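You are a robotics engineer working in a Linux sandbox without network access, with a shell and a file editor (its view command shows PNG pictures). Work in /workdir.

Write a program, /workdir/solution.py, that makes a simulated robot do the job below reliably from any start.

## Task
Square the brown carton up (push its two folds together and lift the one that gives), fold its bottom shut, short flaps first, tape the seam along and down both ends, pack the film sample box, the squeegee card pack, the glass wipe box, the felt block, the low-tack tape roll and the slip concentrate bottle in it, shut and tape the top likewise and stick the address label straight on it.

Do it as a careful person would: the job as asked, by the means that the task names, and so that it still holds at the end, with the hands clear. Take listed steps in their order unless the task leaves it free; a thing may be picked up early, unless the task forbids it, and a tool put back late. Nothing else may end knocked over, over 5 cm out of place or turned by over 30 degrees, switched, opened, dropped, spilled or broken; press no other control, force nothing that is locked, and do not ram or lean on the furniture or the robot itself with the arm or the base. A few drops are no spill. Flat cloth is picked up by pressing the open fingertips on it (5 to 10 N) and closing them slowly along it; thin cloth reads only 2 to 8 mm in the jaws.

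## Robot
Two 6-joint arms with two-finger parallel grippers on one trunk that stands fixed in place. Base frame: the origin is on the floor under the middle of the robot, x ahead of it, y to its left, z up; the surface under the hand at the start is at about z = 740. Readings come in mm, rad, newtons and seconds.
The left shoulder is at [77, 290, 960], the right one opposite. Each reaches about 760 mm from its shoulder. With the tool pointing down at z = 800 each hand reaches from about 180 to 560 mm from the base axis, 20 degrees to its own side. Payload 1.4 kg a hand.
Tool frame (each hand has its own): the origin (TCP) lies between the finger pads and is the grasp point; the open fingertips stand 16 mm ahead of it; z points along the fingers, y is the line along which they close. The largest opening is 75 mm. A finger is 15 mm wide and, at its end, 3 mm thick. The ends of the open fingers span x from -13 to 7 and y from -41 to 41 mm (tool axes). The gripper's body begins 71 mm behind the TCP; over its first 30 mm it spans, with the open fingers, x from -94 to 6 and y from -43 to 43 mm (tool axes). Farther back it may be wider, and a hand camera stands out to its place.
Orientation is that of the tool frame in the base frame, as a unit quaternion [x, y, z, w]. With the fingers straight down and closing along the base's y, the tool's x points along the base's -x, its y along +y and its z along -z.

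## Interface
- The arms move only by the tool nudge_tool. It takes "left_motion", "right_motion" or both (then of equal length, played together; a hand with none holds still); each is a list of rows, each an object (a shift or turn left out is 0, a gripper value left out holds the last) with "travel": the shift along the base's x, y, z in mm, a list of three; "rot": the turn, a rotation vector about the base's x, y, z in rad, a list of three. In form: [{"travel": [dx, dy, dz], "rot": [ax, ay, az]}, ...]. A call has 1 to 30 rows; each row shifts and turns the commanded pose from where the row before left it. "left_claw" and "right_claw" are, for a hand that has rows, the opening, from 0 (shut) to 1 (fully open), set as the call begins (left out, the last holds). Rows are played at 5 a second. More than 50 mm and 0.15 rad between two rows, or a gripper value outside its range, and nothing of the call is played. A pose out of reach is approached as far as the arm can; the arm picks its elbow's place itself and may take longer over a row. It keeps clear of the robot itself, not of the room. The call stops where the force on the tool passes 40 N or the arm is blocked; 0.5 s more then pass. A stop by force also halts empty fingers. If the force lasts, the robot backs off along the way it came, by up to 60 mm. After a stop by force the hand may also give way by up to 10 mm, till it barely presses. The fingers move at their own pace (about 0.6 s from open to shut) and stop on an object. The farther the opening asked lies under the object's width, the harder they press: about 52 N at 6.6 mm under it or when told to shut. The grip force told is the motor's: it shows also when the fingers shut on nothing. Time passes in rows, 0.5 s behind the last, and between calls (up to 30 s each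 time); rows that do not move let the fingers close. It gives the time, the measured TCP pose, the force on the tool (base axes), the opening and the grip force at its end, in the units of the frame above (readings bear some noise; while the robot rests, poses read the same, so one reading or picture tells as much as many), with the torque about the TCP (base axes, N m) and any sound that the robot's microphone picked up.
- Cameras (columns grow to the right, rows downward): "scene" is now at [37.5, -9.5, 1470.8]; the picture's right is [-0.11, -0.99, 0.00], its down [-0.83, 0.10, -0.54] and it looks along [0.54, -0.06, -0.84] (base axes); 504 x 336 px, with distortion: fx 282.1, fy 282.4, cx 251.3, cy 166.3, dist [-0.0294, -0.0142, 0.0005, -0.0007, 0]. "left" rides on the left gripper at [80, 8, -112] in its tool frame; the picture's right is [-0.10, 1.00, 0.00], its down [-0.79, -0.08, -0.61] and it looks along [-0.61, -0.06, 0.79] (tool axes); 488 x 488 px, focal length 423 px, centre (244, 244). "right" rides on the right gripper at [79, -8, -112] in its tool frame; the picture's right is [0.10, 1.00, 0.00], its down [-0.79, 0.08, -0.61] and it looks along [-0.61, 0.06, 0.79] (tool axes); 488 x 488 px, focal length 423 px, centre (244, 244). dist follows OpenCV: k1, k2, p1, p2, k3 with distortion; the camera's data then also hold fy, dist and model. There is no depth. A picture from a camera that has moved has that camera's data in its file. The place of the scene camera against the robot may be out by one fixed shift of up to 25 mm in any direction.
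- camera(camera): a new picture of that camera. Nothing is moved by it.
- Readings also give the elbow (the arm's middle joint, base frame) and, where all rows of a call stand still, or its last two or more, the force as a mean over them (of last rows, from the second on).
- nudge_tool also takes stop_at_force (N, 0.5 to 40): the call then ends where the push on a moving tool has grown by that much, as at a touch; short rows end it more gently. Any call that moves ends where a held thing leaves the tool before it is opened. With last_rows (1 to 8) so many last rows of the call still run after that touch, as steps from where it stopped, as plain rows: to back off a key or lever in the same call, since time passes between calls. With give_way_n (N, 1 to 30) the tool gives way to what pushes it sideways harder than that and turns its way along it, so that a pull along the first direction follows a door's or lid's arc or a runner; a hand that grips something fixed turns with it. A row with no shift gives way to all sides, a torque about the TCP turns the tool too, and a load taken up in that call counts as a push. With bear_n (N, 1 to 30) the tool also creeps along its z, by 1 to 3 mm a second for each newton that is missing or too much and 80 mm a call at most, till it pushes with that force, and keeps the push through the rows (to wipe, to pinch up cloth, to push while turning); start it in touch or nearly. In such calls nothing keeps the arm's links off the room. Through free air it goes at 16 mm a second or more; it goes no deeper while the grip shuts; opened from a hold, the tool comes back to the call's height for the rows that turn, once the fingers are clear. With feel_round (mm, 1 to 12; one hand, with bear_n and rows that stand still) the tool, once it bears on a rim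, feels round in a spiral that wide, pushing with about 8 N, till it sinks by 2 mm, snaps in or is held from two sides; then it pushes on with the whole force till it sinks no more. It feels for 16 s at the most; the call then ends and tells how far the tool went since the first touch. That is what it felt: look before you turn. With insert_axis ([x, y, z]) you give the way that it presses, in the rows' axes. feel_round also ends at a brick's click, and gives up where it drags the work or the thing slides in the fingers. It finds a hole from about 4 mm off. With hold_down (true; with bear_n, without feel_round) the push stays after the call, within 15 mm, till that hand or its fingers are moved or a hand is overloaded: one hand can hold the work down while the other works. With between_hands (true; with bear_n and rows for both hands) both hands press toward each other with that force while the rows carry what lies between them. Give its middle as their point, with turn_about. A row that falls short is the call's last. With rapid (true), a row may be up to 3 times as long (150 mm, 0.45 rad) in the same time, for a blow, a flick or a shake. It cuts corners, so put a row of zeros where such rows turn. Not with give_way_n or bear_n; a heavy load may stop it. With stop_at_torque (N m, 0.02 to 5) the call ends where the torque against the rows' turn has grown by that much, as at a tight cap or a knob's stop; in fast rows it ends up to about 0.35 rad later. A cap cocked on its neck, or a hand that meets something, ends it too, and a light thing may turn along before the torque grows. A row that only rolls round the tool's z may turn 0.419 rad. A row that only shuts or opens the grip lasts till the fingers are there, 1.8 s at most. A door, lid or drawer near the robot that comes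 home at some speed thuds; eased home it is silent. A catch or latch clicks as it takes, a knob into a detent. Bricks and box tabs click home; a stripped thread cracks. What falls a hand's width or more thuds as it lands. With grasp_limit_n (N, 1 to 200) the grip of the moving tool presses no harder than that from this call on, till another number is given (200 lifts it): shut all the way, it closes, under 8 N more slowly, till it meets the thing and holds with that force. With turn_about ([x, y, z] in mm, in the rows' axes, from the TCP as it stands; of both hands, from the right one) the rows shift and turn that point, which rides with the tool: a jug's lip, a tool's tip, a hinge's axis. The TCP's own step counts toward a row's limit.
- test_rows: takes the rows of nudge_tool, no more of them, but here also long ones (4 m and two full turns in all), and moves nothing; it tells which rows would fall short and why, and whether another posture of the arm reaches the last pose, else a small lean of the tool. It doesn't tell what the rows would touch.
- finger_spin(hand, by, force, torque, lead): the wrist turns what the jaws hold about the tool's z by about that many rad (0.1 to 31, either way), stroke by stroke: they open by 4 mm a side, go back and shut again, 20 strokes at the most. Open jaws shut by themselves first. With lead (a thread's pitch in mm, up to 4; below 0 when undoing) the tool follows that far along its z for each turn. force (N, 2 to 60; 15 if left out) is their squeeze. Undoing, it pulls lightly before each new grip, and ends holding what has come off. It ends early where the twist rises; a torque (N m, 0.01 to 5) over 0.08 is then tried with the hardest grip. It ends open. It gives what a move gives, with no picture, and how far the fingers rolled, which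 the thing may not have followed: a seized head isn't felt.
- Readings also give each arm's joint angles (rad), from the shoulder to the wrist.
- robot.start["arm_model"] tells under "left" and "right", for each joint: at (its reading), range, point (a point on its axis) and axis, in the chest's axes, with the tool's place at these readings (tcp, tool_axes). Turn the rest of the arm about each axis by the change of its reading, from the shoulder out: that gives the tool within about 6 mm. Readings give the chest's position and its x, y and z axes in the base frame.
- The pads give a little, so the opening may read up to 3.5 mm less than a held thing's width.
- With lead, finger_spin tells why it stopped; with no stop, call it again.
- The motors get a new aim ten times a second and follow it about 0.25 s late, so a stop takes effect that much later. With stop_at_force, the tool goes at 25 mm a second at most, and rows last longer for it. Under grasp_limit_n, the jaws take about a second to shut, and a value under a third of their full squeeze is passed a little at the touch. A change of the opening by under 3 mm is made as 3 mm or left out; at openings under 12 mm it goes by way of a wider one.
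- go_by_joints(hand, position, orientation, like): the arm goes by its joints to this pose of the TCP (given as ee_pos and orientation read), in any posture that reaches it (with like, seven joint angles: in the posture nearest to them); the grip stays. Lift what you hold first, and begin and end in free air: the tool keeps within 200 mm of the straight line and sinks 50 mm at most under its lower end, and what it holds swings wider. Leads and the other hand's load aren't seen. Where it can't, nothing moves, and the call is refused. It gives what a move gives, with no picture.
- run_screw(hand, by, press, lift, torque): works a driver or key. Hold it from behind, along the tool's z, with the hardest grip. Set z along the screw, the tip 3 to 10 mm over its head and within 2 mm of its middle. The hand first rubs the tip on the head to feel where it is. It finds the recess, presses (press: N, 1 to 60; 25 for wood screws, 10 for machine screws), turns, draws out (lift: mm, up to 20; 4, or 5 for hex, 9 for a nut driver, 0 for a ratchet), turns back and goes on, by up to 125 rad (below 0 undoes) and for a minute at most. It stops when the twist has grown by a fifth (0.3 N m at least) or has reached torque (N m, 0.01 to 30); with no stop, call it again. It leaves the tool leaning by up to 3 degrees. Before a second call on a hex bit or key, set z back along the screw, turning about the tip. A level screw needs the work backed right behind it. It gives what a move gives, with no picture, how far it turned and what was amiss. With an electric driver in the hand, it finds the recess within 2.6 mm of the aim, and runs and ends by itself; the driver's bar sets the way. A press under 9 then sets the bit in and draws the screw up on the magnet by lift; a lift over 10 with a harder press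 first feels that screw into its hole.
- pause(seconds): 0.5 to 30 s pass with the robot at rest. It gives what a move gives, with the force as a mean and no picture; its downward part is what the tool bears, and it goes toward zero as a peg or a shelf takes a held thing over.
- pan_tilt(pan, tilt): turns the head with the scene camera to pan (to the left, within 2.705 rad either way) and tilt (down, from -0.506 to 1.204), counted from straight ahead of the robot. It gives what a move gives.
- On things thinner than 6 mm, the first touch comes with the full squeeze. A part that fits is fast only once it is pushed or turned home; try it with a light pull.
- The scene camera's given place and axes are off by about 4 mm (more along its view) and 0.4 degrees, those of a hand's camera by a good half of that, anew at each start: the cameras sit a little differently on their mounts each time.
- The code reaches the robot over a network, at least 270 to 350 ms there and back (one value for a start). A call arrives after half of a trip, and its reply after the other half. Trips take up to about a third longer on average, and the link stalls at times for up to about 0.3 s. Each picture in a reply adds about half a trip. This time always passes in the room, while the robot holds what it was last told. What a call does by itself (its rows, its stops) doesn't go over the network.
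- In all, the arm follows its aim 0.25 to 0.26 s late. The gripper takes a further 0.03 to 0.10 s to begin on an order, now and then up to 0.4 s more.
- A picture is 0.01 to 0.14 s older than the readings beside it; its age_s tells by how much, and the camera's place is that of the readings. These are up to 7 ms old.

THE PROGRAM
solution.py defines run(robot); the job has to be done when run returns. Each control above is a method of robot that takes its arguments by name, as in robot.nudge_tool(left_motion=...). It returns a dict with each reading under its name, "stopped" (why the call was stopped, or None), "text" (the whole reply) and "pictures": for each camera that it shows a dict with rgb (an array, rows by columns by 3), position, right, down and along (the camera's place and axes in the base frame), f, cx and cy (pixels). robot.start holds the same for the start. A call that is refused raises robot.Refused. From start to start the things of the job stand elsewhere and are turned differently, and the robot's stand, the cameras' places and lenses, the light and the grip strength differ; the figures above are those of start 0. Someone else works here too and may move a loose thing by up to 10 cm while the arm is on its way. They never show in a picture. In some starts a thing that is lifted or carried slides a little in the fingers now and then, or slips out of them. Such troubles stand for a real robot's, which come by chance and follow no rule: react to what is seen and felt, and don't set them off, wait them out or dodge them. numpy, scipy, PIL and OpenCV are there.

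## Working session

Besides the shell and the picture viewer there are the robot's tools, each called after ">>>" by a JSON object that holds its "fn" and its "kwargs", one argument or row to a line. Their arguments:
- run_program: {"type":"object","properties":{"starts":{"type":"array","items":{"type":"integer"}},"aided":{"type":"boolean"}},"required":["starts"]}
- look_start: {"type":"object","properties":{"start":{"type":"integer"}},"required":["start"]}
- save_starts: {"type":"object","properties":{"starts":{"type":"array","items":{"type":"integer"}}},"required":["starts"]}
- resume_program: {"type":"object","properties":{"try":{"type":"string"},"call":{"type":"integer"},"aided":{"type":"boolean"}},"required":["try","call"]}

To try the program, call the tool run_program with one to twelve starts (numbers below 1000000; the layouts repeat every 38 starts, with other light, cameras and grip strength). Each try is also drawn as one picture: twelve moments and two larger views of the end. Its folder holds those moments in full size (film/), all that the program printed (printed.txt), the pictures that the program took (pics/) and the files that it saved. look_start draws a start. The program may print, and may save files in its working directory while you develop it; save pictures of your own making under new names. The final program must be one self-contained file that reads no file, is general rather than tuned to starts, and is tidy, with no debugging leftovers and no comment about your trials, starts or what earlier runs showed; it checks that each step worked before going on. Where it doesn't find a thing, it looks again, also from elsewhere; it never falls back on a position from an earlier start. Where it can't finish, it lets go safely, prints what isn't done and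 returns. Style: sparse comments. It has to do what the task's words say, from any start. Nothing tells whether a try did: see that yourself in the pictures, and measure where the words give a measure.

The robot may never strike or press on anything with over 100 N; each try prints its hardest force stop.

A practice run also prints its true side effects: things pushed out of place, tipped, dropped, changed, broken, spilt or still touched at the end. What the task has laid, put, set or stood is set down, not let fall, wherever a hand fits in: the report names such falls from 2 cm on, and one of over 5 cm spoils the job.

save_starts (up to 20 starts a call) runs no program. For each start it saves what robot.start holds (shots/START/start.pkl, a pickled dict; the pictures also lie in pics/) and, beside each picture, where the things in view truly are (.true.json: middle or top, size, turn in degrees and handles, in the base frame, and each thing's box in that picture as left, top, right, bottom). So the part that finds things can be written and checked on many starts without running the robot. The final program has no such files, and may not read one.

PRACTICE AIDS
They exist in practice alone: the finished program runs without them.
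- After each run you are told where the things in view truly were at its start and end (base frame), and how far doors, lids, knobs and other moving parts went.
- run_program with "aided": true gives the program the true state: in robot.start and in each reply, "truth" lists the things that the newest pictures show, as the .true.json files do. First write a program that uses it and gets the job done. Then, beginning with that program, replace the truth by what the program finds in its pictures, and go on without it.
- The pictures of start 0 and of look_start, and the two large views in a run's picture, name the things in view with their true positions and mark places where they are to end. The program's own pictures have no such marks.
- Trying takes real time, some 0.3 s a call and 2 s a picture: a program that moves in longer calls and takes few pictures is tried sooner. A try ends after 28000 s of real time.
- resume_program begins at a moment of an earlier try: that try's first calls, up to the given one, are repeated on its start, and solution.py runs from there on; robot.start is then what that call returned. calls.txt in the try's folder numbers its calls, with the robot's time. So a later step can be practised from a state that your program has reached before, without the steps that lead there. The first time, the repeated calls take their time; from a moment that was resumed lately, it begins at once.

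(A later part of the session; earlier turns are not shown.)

```bash
cd /workdir; cat src/sight.py src/find.py
```

```text
# ---------------------------------------------------------------- looking

def camera_mount(h):
    s = SIGN[h]
    x, z = unit((-0.10 * s, 1, 0)), unit((-0.61, -0.06 * s, 0.79))
    x = unit(x - z * (x @ z))
    return pose((80, 8 * s, -112), np.column_stack([x, np.cross(z, x), z]))


def peering(h, target, R, distance):
    """The tool pose with axes R from which the hand's camera sees a target above the fingers."""
    mount = camera_mount(h)
    return pointed(target, R, mount[:3, 3] + distance * unit(mount[:3, :3] @ (0, -0.2, 1)))


def finger_clouds(opening):
    side = [(6, 18, 4), (-7, 18, 4), (10, -8, 8), (11, -40, 26), (-50, -44, 22), (11, -66, 38), (-94, -66, 38)]
    fingers = [[(x, s * (opening / 2 + k * thick - 1), z) for x, z, thick in side for k in (0, 1)] for s in (1, -1)]
    return fingers + [list(itertools.product((-94, 9), (-70, 70), (-65, -72)))]


def scene_pose(given, error):
    return shifted(given @ pose(R=small(error)[:3, :3]), error[:3])


SCENE_SPREAD = np.r_[13, 12, 9, np.radians([0.25] * 3)]
JITTER = np.r_[0.3, 0.3, 0.3, np.radians([0.1] * 3)]


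class Sighting:
    """How the flat carton lay before a camera, and how well that is known."""

    def __init__(self, view, B, reach):
        own = brown(view)
        start = search(view, own, lambda x: flat_carton(lying(*x).pose), [place_of(B) + (0, 0, a) for a in (0, -0.07, 0.07)], reach)[0]
        B = lying(*start).pose
        x, share, spread = fit(view, own, lambda x: flat_carton(B @ small(x)), np.zeros(6), (20, 20, 20, 0.08, 0.08, 0.08), (12, 6, 3, 1.5, 1.0))
        self.relative = inv(view.pose) @ B @ small(x)
        self.good = share > 0.7 and cover(view, own, flat_carton(B @ small(x)))[1] > 0.9
        carried = slopes(lambda d: twist(inv(self.relative) @ small(d) @ self.relative), np.zeros(6), 1e-3 * JITTER)[1] * JITTER
        self.weight = np.linalg.inv(np.linalg.cholesky(6 * spread + carried @ carried.T))
        self.camera = None
        self.share = share #DEV

    def miss(self, camera, B):
        return self.weight @ twist(inv(self.relative) @ inv(camera) @ B)


class Looking:
    def look(self, name):
        """A new view, from where its camera truly is and with the robot's own parts left out."""
        b = self.bot
        reply = b.robot.camera(camera=name)
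        b.last = {**b.last, **reply}
        view = View(reply['pictures'][name])
        view.given = view.pose
        if name in SIDES:
            view.pose = b.at(name) @ inv(b.reading(name)) @ view.given @ small(b.arm[name].skew[16:])
            view.open *= 1 - view.paint([apply(b.at(name), cloud) for cloud in finger_clouds(b.width(name))], 7)
        else:
            view.pose = scene_pose(view.given, self.scene_error)
        for h in SIDES:
            if h != name:
                centres, radii = b.arm[h].balls(b.posture(h, b.at(h)))
                view.hide_balls(centres[0], radii + 12)
        self.saw(name, view) #DEV
        return view

    def sight_flat(self, name, reach):
        b, view = self.bot, self.look(name)
        seen = Sighting(view, self.box.pose, reach)
        if name in SIDES:
            reading, way = b.reading(name), b.arm[name].way
            seen.camera = lambda skew: b.arm[name].true(reading, skew, way) @ inv(reading) @ view.given @ small(skew[16:])
        else:
            seen.camera = lambda error: scene_pose(view.given, error)
        return seen

    def adjust(self, sightings):
        """Find the errors of the arms and cameras, and the carton's places, that explain all the sightings."""
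        b, n = self.bot, len(SKEW_SPREAD)
        parts = {'left': slice(0, n), 'right': slice(n, 2 * n), 'scene': slice(2 * n, 2 * n + 6)}
        places = 1 + max(k for k, _, _ in sightings)
        x = np.r_[b.arm['left'].skew, b.arm['right'].skew, self.scene_error, np.ravel(self.places)]
        spread = np.r_[SKEW_SPREAD, SKEW_SPREAD, SCENE_SPREAD, (200, 200, 2) * places]
        prior = np.r_[SKEW_USUAL, SKEW_USUAL, np.zeros(6), x[2 * n + 6:]]
        for _ in range(3):
            normal, pull = np.diag(spread ** -2), (prior - x) / spread ** 2
            for k, name, seen in sightings:
                own = np.r_[np.arange(len(x))[parts[name]], 2 * n + 6 + 3 * k + np.arange(3)]
                miss, J = slopes(lambda y: seen.miss(seen.camera(y[:-3]), lying(*y[-3:]).pose), x[own], 1e-4 * spread[own])
                trust = 1 / (1 + miss @ miss / 40) if sum(other == name for _, other, _ in sightings) > 4 else 1
                normal[np.ix_(own, own)] += trust * J.T @ J
                pull[own] -= trust * J.T @ miss
                seen.left = norm(miss) #DEV
            x = x + np.linalg.solve(normal, pull)
        for h in SIDES:
            arm = b.arm[h]
            q = arm.joints(arm.aim)[0]
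            arm.skew = x[parts[h]]
            arm.aim = arm.reached(q)
        self.scene_error, self.places = x[parts['scene']], list(x[2 * n + 6:].reshape(-1, 3))
        self.box = lying(*self.places[-1])
        self.cov = np.linalg.inv(normal) #DEV

    def varied_poses(self, h, target, count):
        """Poses that show a target to the hand's camera, with the joints set as differently as may be."""
        b, rng = self.bot, np.random.default_rng(0)
        poses = [peering(h, target, R, rng.uniform(340, 440)) for R in Rotation.random(2500, rng).as_matrix()
                 if R[2, 2] < 0.1 and (R @ camera_mount(h)[:3, :3] @ (0, -0.2, 1))[2] < -0.62]
        poses = [T for T in poses if solve_arm(h, T)[1] > 0.2 and b.merit(h, [T], 40) > 33]
        Q = np.array([b.posture(h, T) for T in poses]) * (2, 1.5, 1.5, 1, 1, 0.7)
        chosen = [int(np.argmin(np.linalg.norm(Q - Q.mean(0), axis=1)))]
        while len(chosen) < min(count, len(Q)):
            chosen.append(int(np.argmax(np.linalg.norm(Q[:, None] - Q[chosen], axis=2).min(1))))
        here = b.posture(h) * (2, 1.5, 1.5, 1, 1, 0.7)
        while chosen:
            k = min(chosen, key=lambda k: norm(Q[k] - here))
            chosen.remove(k)
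            here = Q[k]
            yield poses[k]

    def find_flat(self):
        view = self.look('scene')
        place = spot_flat(view, over_table(view, self.bounds))
        if place is None:
            raise Trouble('the flat carton is not to be seen')
        self.box = lying(*place)
        self.bot.solids['carton'] = self.box.solids()

    def calibrate(self):
        """Learn how the arms and cameras differ from their readings by viewing the flat carton from many postures."""
        b = self.bot
        self.places = [place_of(self.box.pose)]
        sightings = [(0, 'scene', self.sight_flat('scene', 10))]
        for h in SIDES * 3:
            if sum(name == h for _, name, _ in sightings) >= 7:
                continue
            kept = len(sightings)
            for T in self.varied_poses(h, self.box.pose[:3, 3], 10):
                with contextlib.suppress(Trouble):
                    b.travel(**{h: T})
                    seen = self.sight_flat(h, 70)
                    if seen.good:
                        sightings.append((len(self.places) - 1, h, seen))
                        if len(sightings) - kept in (1, 3):
                            self.adjust(sightings)
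            b.travel(**{h: self.aside(h)})
            self.find_flat()
            first = next(seen for k, name, seen in sightings if name == 'scene' and k == len(self.places) - 1)
            again = self.sight_flat('scene', 10)
            if abs(twist(inv(first.relative) @ again.relative)[[0, 2, 4]] * (1, 1, 150)).max() > 2.0:
                del sightings[kept:]
                self.places.append(place_of(self.box.pose))
                sightings.append((len(self.places) - 1, 'scene', again))
            self.adjust(sightings)
        if min(sum(name == h for _, name, _ in sightings) for h in SIDES) < 5:
            raise Trouble('the hand cameras do not see the carton')
        self.adjust(sightings)
        self.calibrated(sightings) #DEV

    def match(self, view, box, flaps, reach):
        """Fit a guess at the carton to a view: how well it is borne out, whether that is enough, and the carton."""
        own, R = brown(view), box.pose[:3, :3]
        k = int(np.argmax(abs(R[2])))
        R = Rotation.from_rotvec(np.cross(R[:, k] * np.sign(R[2, k]), EZ)).as_matrix() @ R
        upper = [(wall, end) for wall in RIM for end in END if END[end] * R[2, 2] > 0.5 and end not in self.taped]

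        def model(x):
            return box.moved(pose((x[0], x[1], 0), rot(EZ, x[2]) @ R), x[3], zip(upper, x[4:])).settled()

        def shape(x):
            return model(x).prisms()
        guess = np.r_[box.pose[:2, 3], 0, box.shear, [box.flaps[key] for key in upper]]
        spread = np.r_[reach, reach, 0.005 * reach, 1e-3 if self.taped or box.shear < rad(5) else 0.06, [0.05] * len(upper)]
        starts = [guess + np.r_[0, 0, turn, 0, [0] * len(upper)] for turn in (0, -0.1, 0.1, -0.2, 0.2, -0.35, 0.35)[:3 if reach < 50 else 7]]
        fits = [fit(view, own, shape, guess, spread, (3.0, 1.5), start) for start in [guess] + search(view, own, shape, starts, 1.5 * reach)[:2]]
        x = max((f[0] for f in fits), key=lambda x: support(view, own, shape(x)))
        x[4:] = guess[4:]
        if flaps and upper:
            x[4:] = list(read_flaps(view, own, model(x), upper).values())
        x, share, _ = fit(view, own, shape, np.r_[guess[:3], x[3:]], spread, (2.0, 1.2), x)
        covered, borne = cover(view, own, shape(x))[1], support(view, own, shape(x))
        x[4:] = x[4:] if flaps else guess[4:]
        self.surveyed(view, model(x), share, covered, borne) #DEV
        return borne, share > 0.55 and covered > 0.8, model(x)

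    def survey(self, flaps=False, reach=20.0, guesses=None):
        """Find the carton anew near where it should be, on request with its upper flaps' angles. False if it isn't there."""
        view = self.look('scene')
        if 'gun' in self.bot.solids:
            view.open *= 1 - view.paint(corners_of(gun_shape(self.gun)), 2)
        _, found, box = max((self.match(view, box, flaps, reach) for box in guesses or [self.box]), key=lambda m: m[0])
        if found:
            self.box.__dict__.update(box.__dict__)
        self.mind_carton()
        return found

    def mind_carton(self):
        """Have the arms keep off the carton, and on their ways also off all the room that its loose flaps may take."""
        box, end = self.box, self.upper_end()
        self.bot.solids['carton'] = box.solids()
        corner = vec(LENGTH / 2, WIDTH / 2, 0)
        self.bot.shroud = [block(box.pose, -corner, corner + END[end] * (RIM['front'] + FLAP) * EZ)] if end and end not in self.taped else []

    def inspect(self):
        """With the arms out of the way, find the carton and how its upper flaps stand."""
        self.retire()
        self.resurvey([self.box], True)

    def resurvey(self, guesses, flaps=False):
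        """Find the carton after a step that may have left it in one of several ways, the likeliest first."""
        self.box.__dict__.update(guesses[0].__dict__)
        if not self.survey(flaps, 30, guesses):
            self.retire()
            if not self.survey(flaps, 100, guesses):
                raise Trouble('lost sight of the carton')

    def confirm(self, h, shape, colours, x, spread):
        """Refine a thing's place with a hand's camera. If it isn't there, take stock anew and give None."""
        view = self.look(h)
        own, blur = colours(view), max(1.0, zoom(view, np.concatenate(corners_of(shape(x))).mean(0)))
        fits = [fit(view, own, shape, start, spread, (5 * blur, 2.5 * blur, blur)) for start in [x] + search(view, own, shape, [x], 50)]
        x, share, _ = max(fits, key=lambda f: f[1] + cover(view, own, shape(f[0]))[1])
        self.confirmed(view, shape(x), share, cover(view, own, shape(x))[1]) #DEV
        if share > 0.55 and cover(view, own, shape(x))[1] > 0.7:
            return x
        self.take_stock()
        return None

    def take_stock(self):
        """With the arms out of the way, find everything that lies on the table."""
        b = self.bot
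        self.retire()
        view = self.look('scene')
        if self.box.shear < 2 * FLAT_SHEAR:
            self.find_flat()
        else:
            self.survey(reach=70)
        self.bounds = table_bounds(view) if self.box.shear < 2 * FLAT_SHEAR else self.bounds
        b.solids['poster'] = spot_poster(view, self.bounds) or b.solids['poster']
        view.open *= 1 - view.paint(corners_of(self.box.prisms() + [cuboid(*solid) for solid in b.solids['poster']]), 1)
        if 'address label' not in self.done:
            L = spot_label(view, over_table(view, self.bounds, LABEL_LEVEL), LABEL_LEVEL)
            if L is not None:
                self.label_lies(L)
        if not b.arm['right'].load[0]:
            G = spot_gun(view, over_table(view, self.bounds, GUN_LEVEL))
            if G is not None:
                self.gun_lies(G)
                view.open *= 1 - view.paint([cuboid(*solid).corners() for solid in b.solids['gun']], 1)
        for good in self.goods:
            if good.name not in self.done:
                P = spot_good(view, good, over_table(view, self.bounds, TABLE + good.size[2] / 2))
                self.stocked(good, P, view) #DEV
                if P is not None:
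                    self.place_good(good, P)


# ---------------------------------------------------------------- finding things

def brown(view):
    return view.coloured(33, 7, 0.27)


def table_bounds(view):
    """Least and greatest x and y of the plain top in front of the robot."""
    x, y = np.arange(150, 1100, 4.0), np.arange(-800, 801, 4.0)
    pixels = view.project(np.stack(np.meshgrid(x, y, [TABLE], indexing='ij'), -1)[:, :, 0])
    strange = (sample(view.saturation, pixels) > 0.18) | (abs(np.log(sample(view.light, pixels))) > 0.55)
    seen = sample(view.open, pixels) * view.inside(pixels) + 1e-6
    rows = np.average(strange[:, abs(y) < 480], 1, seen[:, abs(y) < 480]) > 0.8
    near, far = x[rows & (x < 400)].max(initial=185), x[rows & (x > 600)].min(initial=1100)
    columns = np.average(strange[(x > near) & (x < far)], 0, seen[(x > near) & (x < far)]) > 0.88
    return np.array([(near, y[columns & (y < -350)].max(initial=-700)), (far, y[columns & (y > 350)].min(initial=700))])


def over_table(view, bounds, z=TABLE):
    spot = view.on_level(view.pixels(), z)[..., :2]
    return ((spot > bounds[0] + (6, 25)) & (spot < bounds[1] - 25)).all(-1) * view.open


def blobs(mask, least):
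    """Pixels of the patches in a mask, the largest first."""
    count, labels, stats, _ = cv2.connectedComponentsWithStats((mask > 0.5).astype(np.uint8))
    order = sorted(range(1, count), key=lambda k: -stats[k, 4])
    return [np.argwhere(labels == k)[:, ::-1] for k in order[:6] if stats[k, 4] >= least]


def oblong(points):
    """Middle, heading of the long side and size of the least rectangle round points on a level."""
    middle, (a, b), angle = cv2.minAreaRect(points[:, :2].astype(np.float32))
    return vec(*middle, rad(angle + 90 * (b > a))), vec(max(a, b), min(a, b))


def slot_contrast(view, B):
    slots = np.concatenate([np.linspace(*line.corners(), 20) for line in flat_carton(B)[-3:-1]])
    light = sample(view.light, view.project(slots[:, None] + np.arange(-14, 15, 2)[:, None] * B[:3, 0]))
    return float(np.median(1 - light.min(1) / np.median(light, 1)))


def spot_flat(view, free):
    """Place and heading of the flat carton, or None."""
    own = brown(view)
    solid = cv2.morphologyEx(cv2.morphologyEx(own * free, cv2.MORPH_CLOSE, np.ones((4, 4))), cv2.MORPH_OPEN, np.ones((15, 15)))
    for blob in blobs(solid, 3000):
        guess = oblong(view.on_level(blob, TABLE + 10))[0]

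        def shape(x):
            return flat_carton(lying(*x).pose)
        best = search(view, own, shape, [guess + (0, 0, rad(a)) for a in (0, -6, 6, -14, 14, 90)], 40)[0]
        best = max((best, best + (0, 0, math.pi)), key=lambda x: slot_contrast(view, lying(*x).pose))
        x, share, _ = fit(view, own, shape, best, (15, 15, 0.1), (4, 2))
        if cover(view, own, shape(x))[1] > 0.85:
            return x
    return None


def spot_poster(view, bounds):
    """Solids round the white sheet that leans at the back of the table."""
    beside = view.on_level(view.pixels(), TABLE)[..., 1]
    white = cv2.morphologyEx(view.white(), cv2.MORPH_CLOSE, np.ones((3, 3))) * (beside > bounds[0, 1]) * (beside < bounds[1, 1])
    for blob in blobs(cv2.morphologyEx(white, cv2.MORPH_OPEN, np.ones((2, 2))), 2500):
        spots = view.on_level(blob, TABLE)
        foot = spots[spots[:, 0] < np.percentile(spots[:, 0], 3) + 40]
        if foot[:, 0].min() > 450:
            def shape(x):
                return [cuboid(*block(level(*x[:3]) @ pose(R=rot(EY, x[3])), (0, -x[4] / 2, 0), (4, x[4] / 2, x[5])))]
            low, high = np.percentile(foot, (1, 99), axis=0)
            guess = (low[0], (low[1] + high[1]) / 2, 0, 0.2, high[1] - low[1], 320)
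            x = fit(view, paper(view), shape, guess, (15, 15, 0.05, 0.15, 25, 60), (10, 6, 3, 1.5))[0]
            print('   poster', x.round(2).tolist()) #DEV
            return [block(level(*x[:3]) @ pose(R=rot(EY, x[3])), (-4, -x[4] / 2 - 4, -20), (120, x[4] / 2 + 4, x[5] + 10))]
    return []


def read_flaps(view, own, box, keys):
    """The angles of these flaps at which the borders between the carton's boards best follow the picture's edges."""
    left, top, wide, high = cv2.boundingRect(view.paint(corners_of(box.moved(box.pose, flaps={key: -0.3 for key in keys}).prisms()), 4).astype(np.uint8))
    window = np.s_[top:top + high, left:left + wide]
    rays, clear, own = view.rays(view.pixels()[window]).reshape(-1, 3), view.open[window], own[window]
    colour = view.balanced[window] / np.median(view.light[window][own >= 0.4 * own.max()])
    down, across = (np.linalg.norm(ndimage.gaussian_filter(colour, (0.8, 0.8, 0), order), axis=-1) for order in ((1, 0, 0), (0, 1, 0)))
    slope = np.hypot(down, across) + 1e-6
    sharp = ramp(slope - ndimage.median_filter(slope, 9), 0, 0.05)
    down, across = ((g / slope * sharp - 0.2) * clear for g in (down, across))
    plain = 0.25 * (own * ramp(colour.max(-1), 0.5, 0.75) - 0.9 - 0.7 * sharp) * clear

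    def depth(solid):
        return cast(view.pose[:3, 3], rays, [cuboid(*solid)])[0].reshape(high, wide)
    angles = {key: np.radians(range(-10, 101 if key[0] in SHORT else 91, 5)) for key in keys}
    layers = {key: [depth(box.moved(box.pose, flaps={key: a}).flap(*key)) for a in angles[key]] for key in keys}
    fixed = [np.full((high, wide), 1e5)] + [depth(solid) for solid in box.solids(but=keys)]
    ground, board = np.min(fixed, 0), np.argmin(fixed, 0) + len(keys) + 1

    def score(picks):
        nearest = np.argmin([ground] + [layers[key][k] for key, k in picks.items()], 0)
        ids = np.where(nearest > 0, nearest, board).astype(np.uint8)
        edges = ((ids[1:] != ids[:-1]) * (down[1:] + down[:-1])).sum() + ((ids[:, 1:] != ids[:, :-1]) * (across[:, 1:] + across[:, :-1])).sum()
        faces = plain[(nearest > 0) & (cv2.morphologyEx(ids, cv2.MORPH_GRADIENT, np.ones((3, 3))) == 0)].sum()
        return edges / 2 + faces - 15 * sum(min(abs(angles[key][k] - box.flaps[key]), 0.6) for key, k in picks.items())
    picks = {key: int(np.argmin(abs(angles[key] - box.flaps[key]))) for key in keys}
    for key in keys * 2:
        picks[key] = max(range(len(angles[key])), key=lambda k: score({**picks, key: k}))
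    view.curves = {key: np.array([score({**picks, key: k}) for k in range(len(angles[key]))]) for key in keys} #DEV
    return {key: angles[key][k] for key, k in picks.items()}


def gun_shape(G):
    return [drum(G @ pose(ROLL), 53.5, -24, 24), cuboid(*block(G, (-153, -30, -15), (-30, -8, 15)))]


def gun_colours(view):
    return np.maximum(view.coloured(2, 9, 0.42), view.coloured(24, 12, 0.55))


def spot_gun(view, free):
    own = gun_colours(view)
    for blob in blobs(own * free, 300)[:3]:
        middle = view.on_level(blob, GUN_LEVEL).mean(0)

        def shape(x):
            return gun_shape(level(*x, GUN_LEVEL))
        best = search(view, own, shape, [(*middle[:2], a) for a in np.radians(range(-180, 180, 10))], 50)[0]
        x, share, _ = fit(view, own, shape, best, (15, 15, 0.15))
        if cover(view, own, shape(x))[1] > 0.7:
            return level(*x, GUN_LEVEL)
    return None


def label_shape(L):
    return [cuboid(L, vec(*LABEL / 2, 0.1))]


def paper(view):
    return cv2.morphologyEx(view.white(), cv2.MORPH_CLOSE, np.ones((5, 5)))


def spot_label(view, free, z):
    """The label's frame with x away from the robot, or None."""
    own = paper(view) * free
    for blob in blobs(own, 250):
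        guess, size = oblong(view.on_level(blob, z))
        if abs(size - LABEL).max() < 22:
            guess[2] = wrap(guess[2], math.pi)
            return level(*fit(view, own, lambda x: label_shape(level(*x, z)), guess, (10, 10, 0.1), (2, 1.2))[0], z)
    return None


def zoom(view, point):
    """Pixels to the millimetre at a point."""
    return view.focal[0] / norm(view.pose[:3, 3] - point)


def good_colours(view, good, point):
    hue = view.coloured(*good.hue)
    own = np.maximum(hue, view.white()) if good.printed else hue
    return cv2.morphologyEx(own.astype(np.float32), cv2.MORPH_CLOSE, np.ones((int(3 + 4 * zoom(view, point)),) * 2))


def spot_good(view, good, free):
    """The pose on the table in which a good fits the picture, or None."""
    found = []
    for blob in blobs(view.coloured(*good.hue) * free, 12)[:3]:
        middle = view.on_level(blob, TABLE + good.size[2] / 2).mean(0)
        own, blur = good_colours(view, good, middle), max(1.2, 1.5 * zoom(view, middle))

        def shape(x):
            return good.shape(level(*x))
        for start in search(view, own, shape, [(*middle[:2], a) for a in np.radians([0] if good.is_round else range(0, 180, 12))], 30)[:2]:
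            x, share, _ = fit(view, own, shape, start, (10, 10, 1e-3 if good.is_round else 0.2), (1.8 * blur, blur))
            found.append((share + cover(view, own, shape(x))[1], level(*x)))
    score, P = max(found, key=lambda f: f[0], default=(0, None))
    view.score = score #DEV
    return P if score > 1.35 else None
```

```bash
cd /workdir; cat src/pack.py; sed -n 1,75p src/square.py; cat exp/full.py exp/patch.py
```

```text
# ---------------------------------------------------------------- packing

class Good:
    """A thing to pack. Its pose is the middle of its underside, x along its long side."""

    def __init__(self, name, size, hue, printed, slot, grip):
        self.name, self.size, self.hue, self.printed = name, vec(*size), hue, printed
        self.slot, self.grip = vec(*slot), grip
        self.is_round = size[0] == size[1]
        self.pose = None

    def solid(self, P=None):
        half = self.size / 2
        return block(self.pose if P is None else P, (-half[0], -half[1], 0), (half[0], half[1], self.size[2]))

    def shape(self, P):
        radius, height = self.size[0] / 2, self.size[2]
        if not self.is_round:
            return [cuboid(*self.solid(P))]
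        return [drum(P, radius, 0, height)] if height < 2 * radius else [drum(P, radius, 0, 50), drum(P, 10.5, 50, height)]


def all_goods():
    """In packing order. The slot is on the carton's floor; the grip is lean, place along and height of the fingertips."""
    return [Good('glass wipe box', (70, 48, 28), (180, 16, 0.25), True, (70, 23, 0), (35, -8, 8)),
            Good('low-tack tape roll', (52, 52, 19), (50, 7, 0.35), False, (72, -31, 0), (35, -5, 7)),
            Good('squeegee card pack', (88, 54, 18), (22, 6, 0.4), True, (-18, 20, 0), (8, 30, 6)),
            Good('film sample box', (140, 36, 36), (219, 12, 0.33), True, (-30, -29, 0), (0, 34, 21)),
            Good('felt block', (70, 36, 24), (33, 5, 0.25), False, (-2, -28, 36), (0, 4, 8)),
            Good('slip concentrate bottle', (34, 34, 71), (95, 20, 0.25), True, (0, 19, 18), (0, 0, 24))]


def grip_on(lean, along, height):
    return pointed((along, 0, height), leaning(0, rad(lean), math.pi))


class Packing:
    def place_good(self, good, P):
        good.pose = P
        self.bot.solids[good.name] = [good.solid()]

    def find_good(self, good, h):
        """Look at a good from close by; True if it lies about where it was thought to."""
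        before = place_of(good.pose)
        x = self.confirm(h, lambda x: good.shape(level(*x)), lambda view: good_colours(view, good, good.pose[:3, 3]),
                         before, (8, 8, 1e-3 if good.is_round else 0.1))
        if x is not None:
            self.place_good(good, level(*x))
        return x is not None and norm((x - before) * (1, 1, 60)) < 15

    def grips(self, h, good, kinds):
        """Ways to take a good from the table: score, its frame for that grip, and the grip."""
        b = self.bot
        outward = heading_of(good.pose[:3, 3] - (60, SIGN[h] * 300, 0)) - heading_of(good.pose[:3, 0])
        for turn in outward + np.radians([0, 25, -25, 50, -50, 80, -80]) if good.is_round else (0, math.pi):
            P = good.pose @ pose(R=rot(EZ, turn))
            for kind in kinds:
                T, wide = P @ grip_on(*kind), min(good.size[1] + 22, 75)
                score = b.merit(h, [T, self.hover(T), shifted(T, 40 * EZ)], 14, skip=['arm', 'table', good.name], opening=wide)
                yield score - 0.1 * kind[0] - 0.05 * abs(kind[1]) - abs(wrap(turn - outward)), h, P, kind

    def hover(self, T):
        return shifted(T, 8 * EZ - 62 * T[:3, 2])

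    def take(self, good, h, P, kind):
        """Grasp and lift a good; False if it has been moved meanwhile or is not in the fingers."""
        b, arm = self.bot, self.bot.arm[h]
        grip = grip_on(*kind)
        self.alone(h, self.hover(P @ grip), claw={h: min(good.size[1] + 22, 75)})
        b.settle(h, within=2)
        before = good.pose
        if not self.find_good(good, h):
            return False
        P = good.pose @ inv(before) @ P
        b.move(**{h: shifted(P @ grip, (good.size[2] + 8 - kind[2]) * EZ)}, speed=80)
        b.settle(h, within=2, tries=2)
        b.move(**{h: P @ grip}, speed=50)
        b.settle(h, within=2.5, tries=1)
        b.move(claw={h: 0}, rest=4, grasp_limit_n=25)
        self.note('gripped w%.1f' % b.width(h)) #DEV
        if abs(b.width(h) - good.size[1] + 1.5) > 5:
            b.move(claw={h: 75}, rest=2)
            b.move(**{h: self.hover(P @ grip)})
            return False
        del b.solids[good.name]
        arm.load = (0.6, np.zeros(3))
        arm.holds = beads([good.solid(inv(grip))], 18)
        return not b.move(**{h: shifted(P @ grip, 40 * EZ)}, speed=90)

    def let_go(self, h, good, P):
        b, arm = self.bot, self.bot.arm[h]
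        arm.load, arm.holds = (0.0, np.zeros(3)), np.zeros((0, 4))
        b.move(claw={h: good.size[1] + 8}, rest=2, grasp_limit_n=200)
        self.place_good(good, P)

    def free_spots(self, good):
        """Places on the table, out of the carton's way, where the left hand can take a good for packing."""
        others = [s for name, group in self.bot.solids.items() if name != good.name for s in group]
        for reach, bearing, turn in itertools.product(range(300, 500, 30), range(-15, 50, 8), (0, 30, -30)):
            spot = vec(60, 300, TABLE) + reach * rot(EZ, rad(bearing)) @ EX
            P = pose(spot, rot(EZ, rad(bearing + turn)))
            points = beads([good.solid(P)], 18)[:, :3]
            room = min(distances(points, others).min() - 35, self.on_table(points), self.off_work([good.solid(P)]) - 8, 25)
            if room > 0:
                yield room - 0.05 * abs(turn), P

    def any_grip(self, good):
        length, _, height = good.size
        kinds = itertools.product((0, 20, 32, 42), [0] if length < 80 else [0, -0.25 * length], [max(7, height / 3)])
        return max(self.grips('left', good, list(kinds)), key=lambda o: o[0])

    def lane(self, good):
        """Places on the table along which a good can slide to where the left hand reaches down."""
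        start = good.pose[:3, 3]
        grid = start + 20.0 * np.stack(np.meshgrid(np.arange(-20, 6), np.arange(-15, 30), [0], indexing='ij'), -1)[:, :, 0]
        body = beads([good.solid()], 30)[:, :3] - start
        others = [s for name, group in self.bot.solids.items() if name != good.name for s in group]
        room = distances(grid[:, :, None] + body, others).min(-1) - 18
        reach = [np.linalg.norm(grid[..., :2] - (60, SIGN[h] * 300), axis=-1) for h in SIDES]
        toll = 1 + np.clip(20 - room, 0, 40) ** 2 / 60 + 30 * (np.minimum(*reach) > 725)
        value = np.where((reach[0] < 465) & (room > 20) & (grid[..., 0] > 340), 0.0, 1e4)
        steps = np.hypot(*np.mgrid[-1:2, -1:2])
        for _ in range(70):
            value = np.minimum(value, ndimage.grey_erosion(value, structure=-steps, mode='nearest') + toll)
        cell, cells = np.array((20, 15)), []
        value = np.pad(value, 1, constant_values=1e5)
        while value[cell[0] + 1, cell[1] + 1] > 0 and len(cells) < 40:
            cell = cell + np.unravel_index(np.argmin(value[cell[0]:cell[0] + 3, cell[1]:cell[1] + 3] + steps), (3, 3)) - 1
            cells.append(grid[tuple(cell)])
        return np.array(cells)

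    def drag(self, good):
        """Draw a good that is hard to reach nearer, with a fingertip on its top."""
        b = self.bot
        lane = self.lane(good)
        if not len(lane):
            raise Trouble('found no way to take the ' + good.name)

        def top():
            onward = unit(lane[min(2, len(lane) - 1)] - good.pose[:3, 3])
            return good.pose[:3, 3] + (good.size[2] + 3) * EZ - onward * (19 if good.is_round else 0.2 * good.size[1])

        def options():
            for h, lean, roll, veer in itertools.product(SIDES, (35, 48, 60), (180, 120, -120), (0, 20, -20)):
                def touch(spot):
                    return pointed(spot, leaning(heading_of(spot - (60, SIGN[h] * 300, 0)) + rad(veer), rad(lean), rad(roll)))
                if b.merit(h, [touch(top()), shifted(touch(top()), 35 * EZ)], skip=['arm', good.name], opening=0) > 2:
                    path = (touch(top() + spot - good.pose[:3, 3]) for spot in lane)
                    path = list(itertools.takewhile(lambda T: b.merit(h, [T], skip=['arm', good.name], opening=0) > 0, path))
                    yield len(path) + 4 * (h == 'left') - 0.01 * (lean + abs(veer)) if path else -1, h, touch(top()), path
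        h, T, path = self.choose(options(), 'reach the ' + good.name)
        self.alone(h, shifted(T, 35 * EZ), claw={h: 0})
        before = good.pose[:3, 3]
        if not self.find_good(good, h):
            return
        off = good.pose[:3, 3] - before
        b.move(**{h: shifted(T, off + 12 * EZ)}, speed=60)
        b.settle(h)
        b.move(**{h: shifted(T, off)}, speed=30)
        b.move(press={h: -4.5 * EZ}, least=3)
        b.move(**{h: [shifted(U, off) for U in path]}, speed=50)
        b.move(press={h: np.zeros(3)}, least=2)
        b.move(**{h: shifted(b.aim(h), 35 * EZ)}, speed=80)
        self.place_good(good, shifted(good.pose, path[-1][:3, 3] - T[:3, 3]))
        self.find_good(good, h)

    def shift_good(self, good):
        """Set a good down on a free spot, lying well for packing."""
        b = self.bot
        score, _, P, kind = self.any_grip(good)
        if score < -6:
            return self.drag(good)
        grip = grip_on(*kind)

        def spots():
            for room, Q in sorted(self.free_spots(good), key=lambda o: -o[0])[:40]:
                poses = [Q @ grip, self.hover(Q @ grip), Q @ grip_on(*good.grip), self.hover(Q @ grip_on(*good.grip))]
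                yield min(room, b.merit('left', poses, skip=['arm', 'table', good.name], opening=75)), Q
        Q, = self.choose(spots(), 'put the %s down' % good.name)
        if self.take(good, 'left', P, kind):
            b.travel(left=shifted(Q @ grip, 40 * EZ))
            b.move(left=shifted(Q @ grip, 12 * EZ), speed=80)
            b.settle('left', within=2, tries=1)
            b.move(left=Q @ grip, speed=30)
            self.let_go('left', good, Q)
            b.move(left=self.hover(Q @ grip), speed=100)

    def floor(self):
        """Frame on the carton's floor, x along it and away from the left shoulder."""
        B = self.box.pose
        x = B[:3, 0] * np.sign(B[:3, 0] @ (B[:3, 3] - (60, 300, 0)))
        return pose(apply(B, (0, 0, -RIM['left'])), np.column_stack([x, np.cross(EZ, x), EZ]))

    def way_in(self, good, K):
        """Tool poses from above the flaps down to the good's slot, each with the most room."""
        b = self.bot
        lean, along, height = good.grip
        spot = good.slot + (along, 0, height)
        cant = rot(EX, math.asin(np.sign(spot[1]) * max(0, abs(spot[1]) + good.size[1] / 2 - 42) / 80))
        path = [K @ pointed(spot + 3 * EZ, cant @ leaning(0, rad(lean), math.pi))]
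        while apply(path[0], b.arm['left'].holds[:, :3])[:, 2].min() < TABLE + 205:
            def options():
                for dx, dy, tilt in itertools.product((0, -4, 4, -9, 9), (0, -0.25 * spot[1] * (len(path) > 2)), (0, -3, 3, 7)):
                    if len(path) > 1 or not tilt:
                        T = K @ pointed(spot + (dx, dy, 22), cant @ leaning(0, rad(lean + tilt), math.pi))
                        score = b.merit('left', [T], 18, skip=['arm', *[g.name for g in self.goods]], opening=good.size[1] + 8)
                        yield score - 0.05 * (abs(dx) + abs(tilt)), vec(dx, dy, 22), tilt, T
            score, step, tilt, T = max(options(), key=lambda o: o[0])
            spot, lean = spot + step, lean + tilt
            path.insert(0, T)
        return path

    def pack(self, good):
        b = self.bot
        for _ in range(6):
            score, h, P, kind = max(self.grips('left', good, [good.grip]), key=lambda o: o[0])
            if score < -3:
                self.shift_good(good)
            elif self.take(good, h, P, kind):
                break
        self.survey()
        K = self.floor()
        path = self.way_in(good, K)
        b.travel(left=path[0])
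        b.move(left=path[1:3], speed=60)
        b.settle('left', within=2)
        b.move(left=path[3:-2], speed=45)
        b.settle('left', within=2.5, tries=1)
        b.move(left=path[-2:], speed=30)
        self.note('in') #DEV
        self.let_go('left', good, K @ pose(good.slot))
        b.move(left=path[-2::-1], speed=80)
        self.survey()


# ---------------------------------------------------------------- squaring

def in_plane(lean, pitch):
    """Tool axes in the flat carton's frame: fingers leant towards its right fold, and pitched towards its top."""
    return rot(EX, rad(pitch)) @ facing((math.sin(rad(lean)), 0, -math.cos(rad(lean))), -EY)


def lying_on(F, angle):
    return lying(*apply(F, (WIDTH / 2 * math.cos(rad(angle)), 0, 0))[:2], heading_of(F[:3, 0]), rad(angle))


def right_corner(angle):
    return vec(LENGTH / 2 + WIDTH * math.cos(rad(angle)), 0, BOARD + WIDTH * math.sin(rad(angle)))


def diagonal(angle):
    return unit(vec(-LENGTH / 2, 0, BOARD) - right_corner(angle))


def prop(pitch, lean, along=0.0):
    return pointed((-LENGTH / 2 - 2, along, 0), in_plane(lean, pitch))


def raiser(pitch, angle, along=0.0):
    R = in_plane(np.interp(angle, (18, 35, 65, 95), (-6, 2, 13, 22)), pitch)
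    return pointed(right_corner(angle) + (np.interp(angle, (2, 25), (3, 7)), along, 0) + R[:, 2] * np.interp(angle, (2, 14, 50), (9.2, 10, 18)), R)


def fork(pitch, angle, along=0.0):
    half = rad(angle) / 2
    inward = vec(-math.cos(half), 0, -math.sin(half))
    depth = (15 - BOARD / math.cos(half) * math.cos(half) ** 2) / math.tan(half) - BOARD * math.sin(half)
    return pointed(right_corner(angle) + (0, along, 0) + depth * inward, in_plane(-np.clip(90 - angle / 2, 28, 58), pitch))


class Squaring:
    def ground(self, B):
        """Frame on the table under the middle of the front wall, x to the right fold."""
        x = unit(B[:3, 0] * (1, 1, 0))
        middle = B[:3, 3] - x * WIDTH / 2 * math.cos(self.box.shear)
        return pose((middle[0], middle[1], TABLE), np.column_stack([x, np.cross(EZ, x), EZ]))

    def squaring_merit(self, F, skip=()):
        """How well the hands can square the carton on the frame F, and with what pitch each."""
        b, how = self.bot, dict(skip=['arm', 'table', 'carton', *skip], opening=0)
        left = max((b.merit('left', [F @ prop(p, 25), F @ prop(p, 40), shifted(F @ prop(p, 25), 50 * EZ)], **how) - 0.4 * abs(p - 8), p) for p in (8, 0, 16, 24))
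        right = max((b.merit('right', [F @ raiser(p, a) for a in (2, 50, 95)] + [F @ fork(p, a) for a in (45, 90, 140)], **how) - 0.4 * abs(p - 8), p)
                    for p in (8, 16, 24, 32))
        return min(left[0], right[0]), left[1], right[1]

    def flat_spot(self, skip=()):
        """The place nearest to the flat carton's at which it can be squared well."""
        here = place_of(self.box.pose)
        others = [s for name, group in self.bot.solids.items() if name not in ('carton', *skip) for s in group]
        places = [here] + [vec(x, y, rad(a)) for x in range(350, 511, 20) for y in range(-190, 51, 20) for a in (-90, -100, -80, -110, -70)]

        def effort(x):
            return norm(x[:2] - here[:2]) + 150 * abs(wrap(x[2] - here[2]))
        best = (-1e3, here)
        for x in sorted(places, key=effort):
            toll = 0.03 * effort(x) + 6 * (effort(x) > 0)
            points = beads(lying(*x).solids(), 40)[:, :3]
            room = min(distances(points, others).min() - 15, self.on_table(points) + 50, 25) if effort(x) else 25
            if room - toll > best[0]:
                best = max(best, (min(room, self.squaring_merit(self.ground(lying(*x).pose), skip)[0]) - toll, x), key=lambda o: o[0])
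        print('   flat spot', best[0], here, best[1]) #DEV
        return best[1]

    def flat_change(self, goal):
        change = goal - place_of(self.box.pose)
        return np.r_[change[:2], wrap(change[2])]

    def slide_flat(self, goal):
UNTIL=None
def run(robot):
    j=DevJob(robot)
    if j.done: patch(j)
    try: j.work(getattr(robot,'until',None) if j.fake else UNTIL)
    except Exception as e:
        if j.fake: raise
        import traceback; print(traceback.format_exc()[-700:]); builtins.print('FAILED after', j.done[-1:], repr(e)[:100])
def patch(j):
    j.tape_spot=vec(425,-85,rad(138))
```

```bash
cd /workdir; sed -n 1,40p src/fold.py; ls runs/063*/ | head -80 | tr '\n' ' '
```

```text
# ---------------------------------------------------------------- folding

RIDGES = np.array([(-44, 12, -46), (-44, -12, -46), (4, 17, -46), (4, -17, -46)], float)


def pointed(point, R, contact=TIP):
    return pose(np.asarray(point, float) - R @ contact, R)


def leaning(heading, lean, roll=0.0):
    """Tool axes with the fingers leant from straight down towards a heading; the camera is on top at no roll."""
    d = vec(math.cos(heading), math.sin(heading), 0)
    return facing(d * math.sin(lean) - EZ * math.cos(lean), d * math.cos(lean) + EZ * math.sin(lean)) @ rot(EZ, roll)


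def sole_path(C, heading, roll, angles):
    """Poses that bear down on a flap's free edge with a flank of the shut fingers; heading 0 is tips inward."""
    toes = math.copysign(1, math.cos(heading))
    R = leaning(heading - math.pi / 2, rad(55), roll)
    ridges = RIDGES @ R.T
    rise = np.arctan2(ridges[:, 2], toes * ridges[:, 1])
    ridge = unit(RIDGES[np.argmin(rise)])
    reach = abs(math.cos(rise.min())) / max(abs((R @ ridge)[1]), 0.5)
    for angle in angles:
        slope = rad(np.interp(angle, (0, 15, 35), (16, 10, 0)))
        want = -toes * slope + rad(np.interp(angle, (65, 95), (0, 13 * (toes > 0))))
        contact = TIP + ridge * 26 * reach + vec(5 * np.sign(ridge[0]), 3 * np.sign(ridge[1]), -2)
        T = pointed(rot(EX, rad(angle)) @ (0, BOARD, FLAP), rot(EX, toes * (want - rise.min())) @ R, contact)
        yield C @ T, contact, C[:3, :3] @ (0, -math.tan(slope), -1)


class Folding:
    def choose(self, options, what, least=0.0):
        """The best of (score, ...) options; one that was tried before yields to others that are nearly as good."""
        def name(option):
            return (what, *[a for a in option[1:] if isinstance(a, (int, str))])
        options = list(options)
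        best = max((o for o in options if o[0] >= least), key=lambda o: o[0] - 4 * self.tried[name(o)], default=None)
calls.txt ck_1001.9_-0.819_208.5_shut-top.pkl ck_1032.2_-0.819_208.2_shut-top.pkl ck_1111.7_-0.810_209.5_fold-the-top.pkl ck_1111.7_-0.810_209.5_shut-top.pkl ck_1128.0_-0.812_397.6_gun-top.pkl ck_1145.3_0.913_620.9_held.pkl ck_1204.1_0.567_264.1_side.pkl ck_1217.6_0.567_219.0_down.pkl ck_1253.8_-0.806_395.8_tape-the-top.pkl ck_1282.8_-0.806_396.3_put-the-tape-gun-back.pkl ck_239.4_0.642_208.0_stand-it-bottom-up.pkl ck_245.5_-0.803_207.8_shut-bottom.pkl ck_270.5_-0.805_211.0_shut-bottom.pkl ck_308.0_-0.806_213.8_shut-bottom.pkl ck_336.8_-0.806_208.2_shut-bottom.pkl ck_422.9_-0.883_209.9_fold-the-bottom.pkl ck_422.9_-0.883_209.9_shut-bottom.pkl ck_464.6_-0.885_398.8_gun-bottom.pkl ck_482.3_0.820_627.2_held.pkl ck_536.6_0.426_307.8_side.pkl ck_549.9_0.426_267.2_down.pkl ck_586.3_-0.808_396.1_tape-the-bottom.pkl ck_640.9_0.442_207.4_turn-it-over.pkl ck_679.5_0.675_206.9_glass-wipe-box.pkl ck_717.9_0.618_206.6_low-tack-tape-roll.pkl ck_759.1_0.684_206.4_squeegee-card-pack.pkl ck_802.1_0.681_206.2_film-sample-box.pkl ck_837.6_0.689_206.3_felt-block.pkl ck_903.5_0.646_206.2_slip-concentrate-bottle.pkl ck_929.6_0.302_345.2_move-it-to-be-taped.pkl ck_936.4_-0.817_208.2_shut-top.pkl ck_962.9_-0.817_209.0_shut-top.pkl film film.png log.txt pics printed.txt solution.py v001.pkl v002.pkl v003.pkl v004.pkl v005.pkl v006.pkl v007.pkl v008.pkl v009.pkl v010.pkl v011.pkl v012.pkl v013.pkl v014.pkl v015.pkl v016.pkl v017.pkl v018.pkl v019.pkl v020.pkl v021.pkl v022.pkl v023.pkl v024.pkl v025.pkl v026.pkl v027.pkl v028.pkl v029.pkl v030.pkl v031.pkl v032.pkl v033.pkl v034.pkl v035.pkl v036.pkl v037.pkl v038.pkl v039.pkl v040.pkl v041.pkl 
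```

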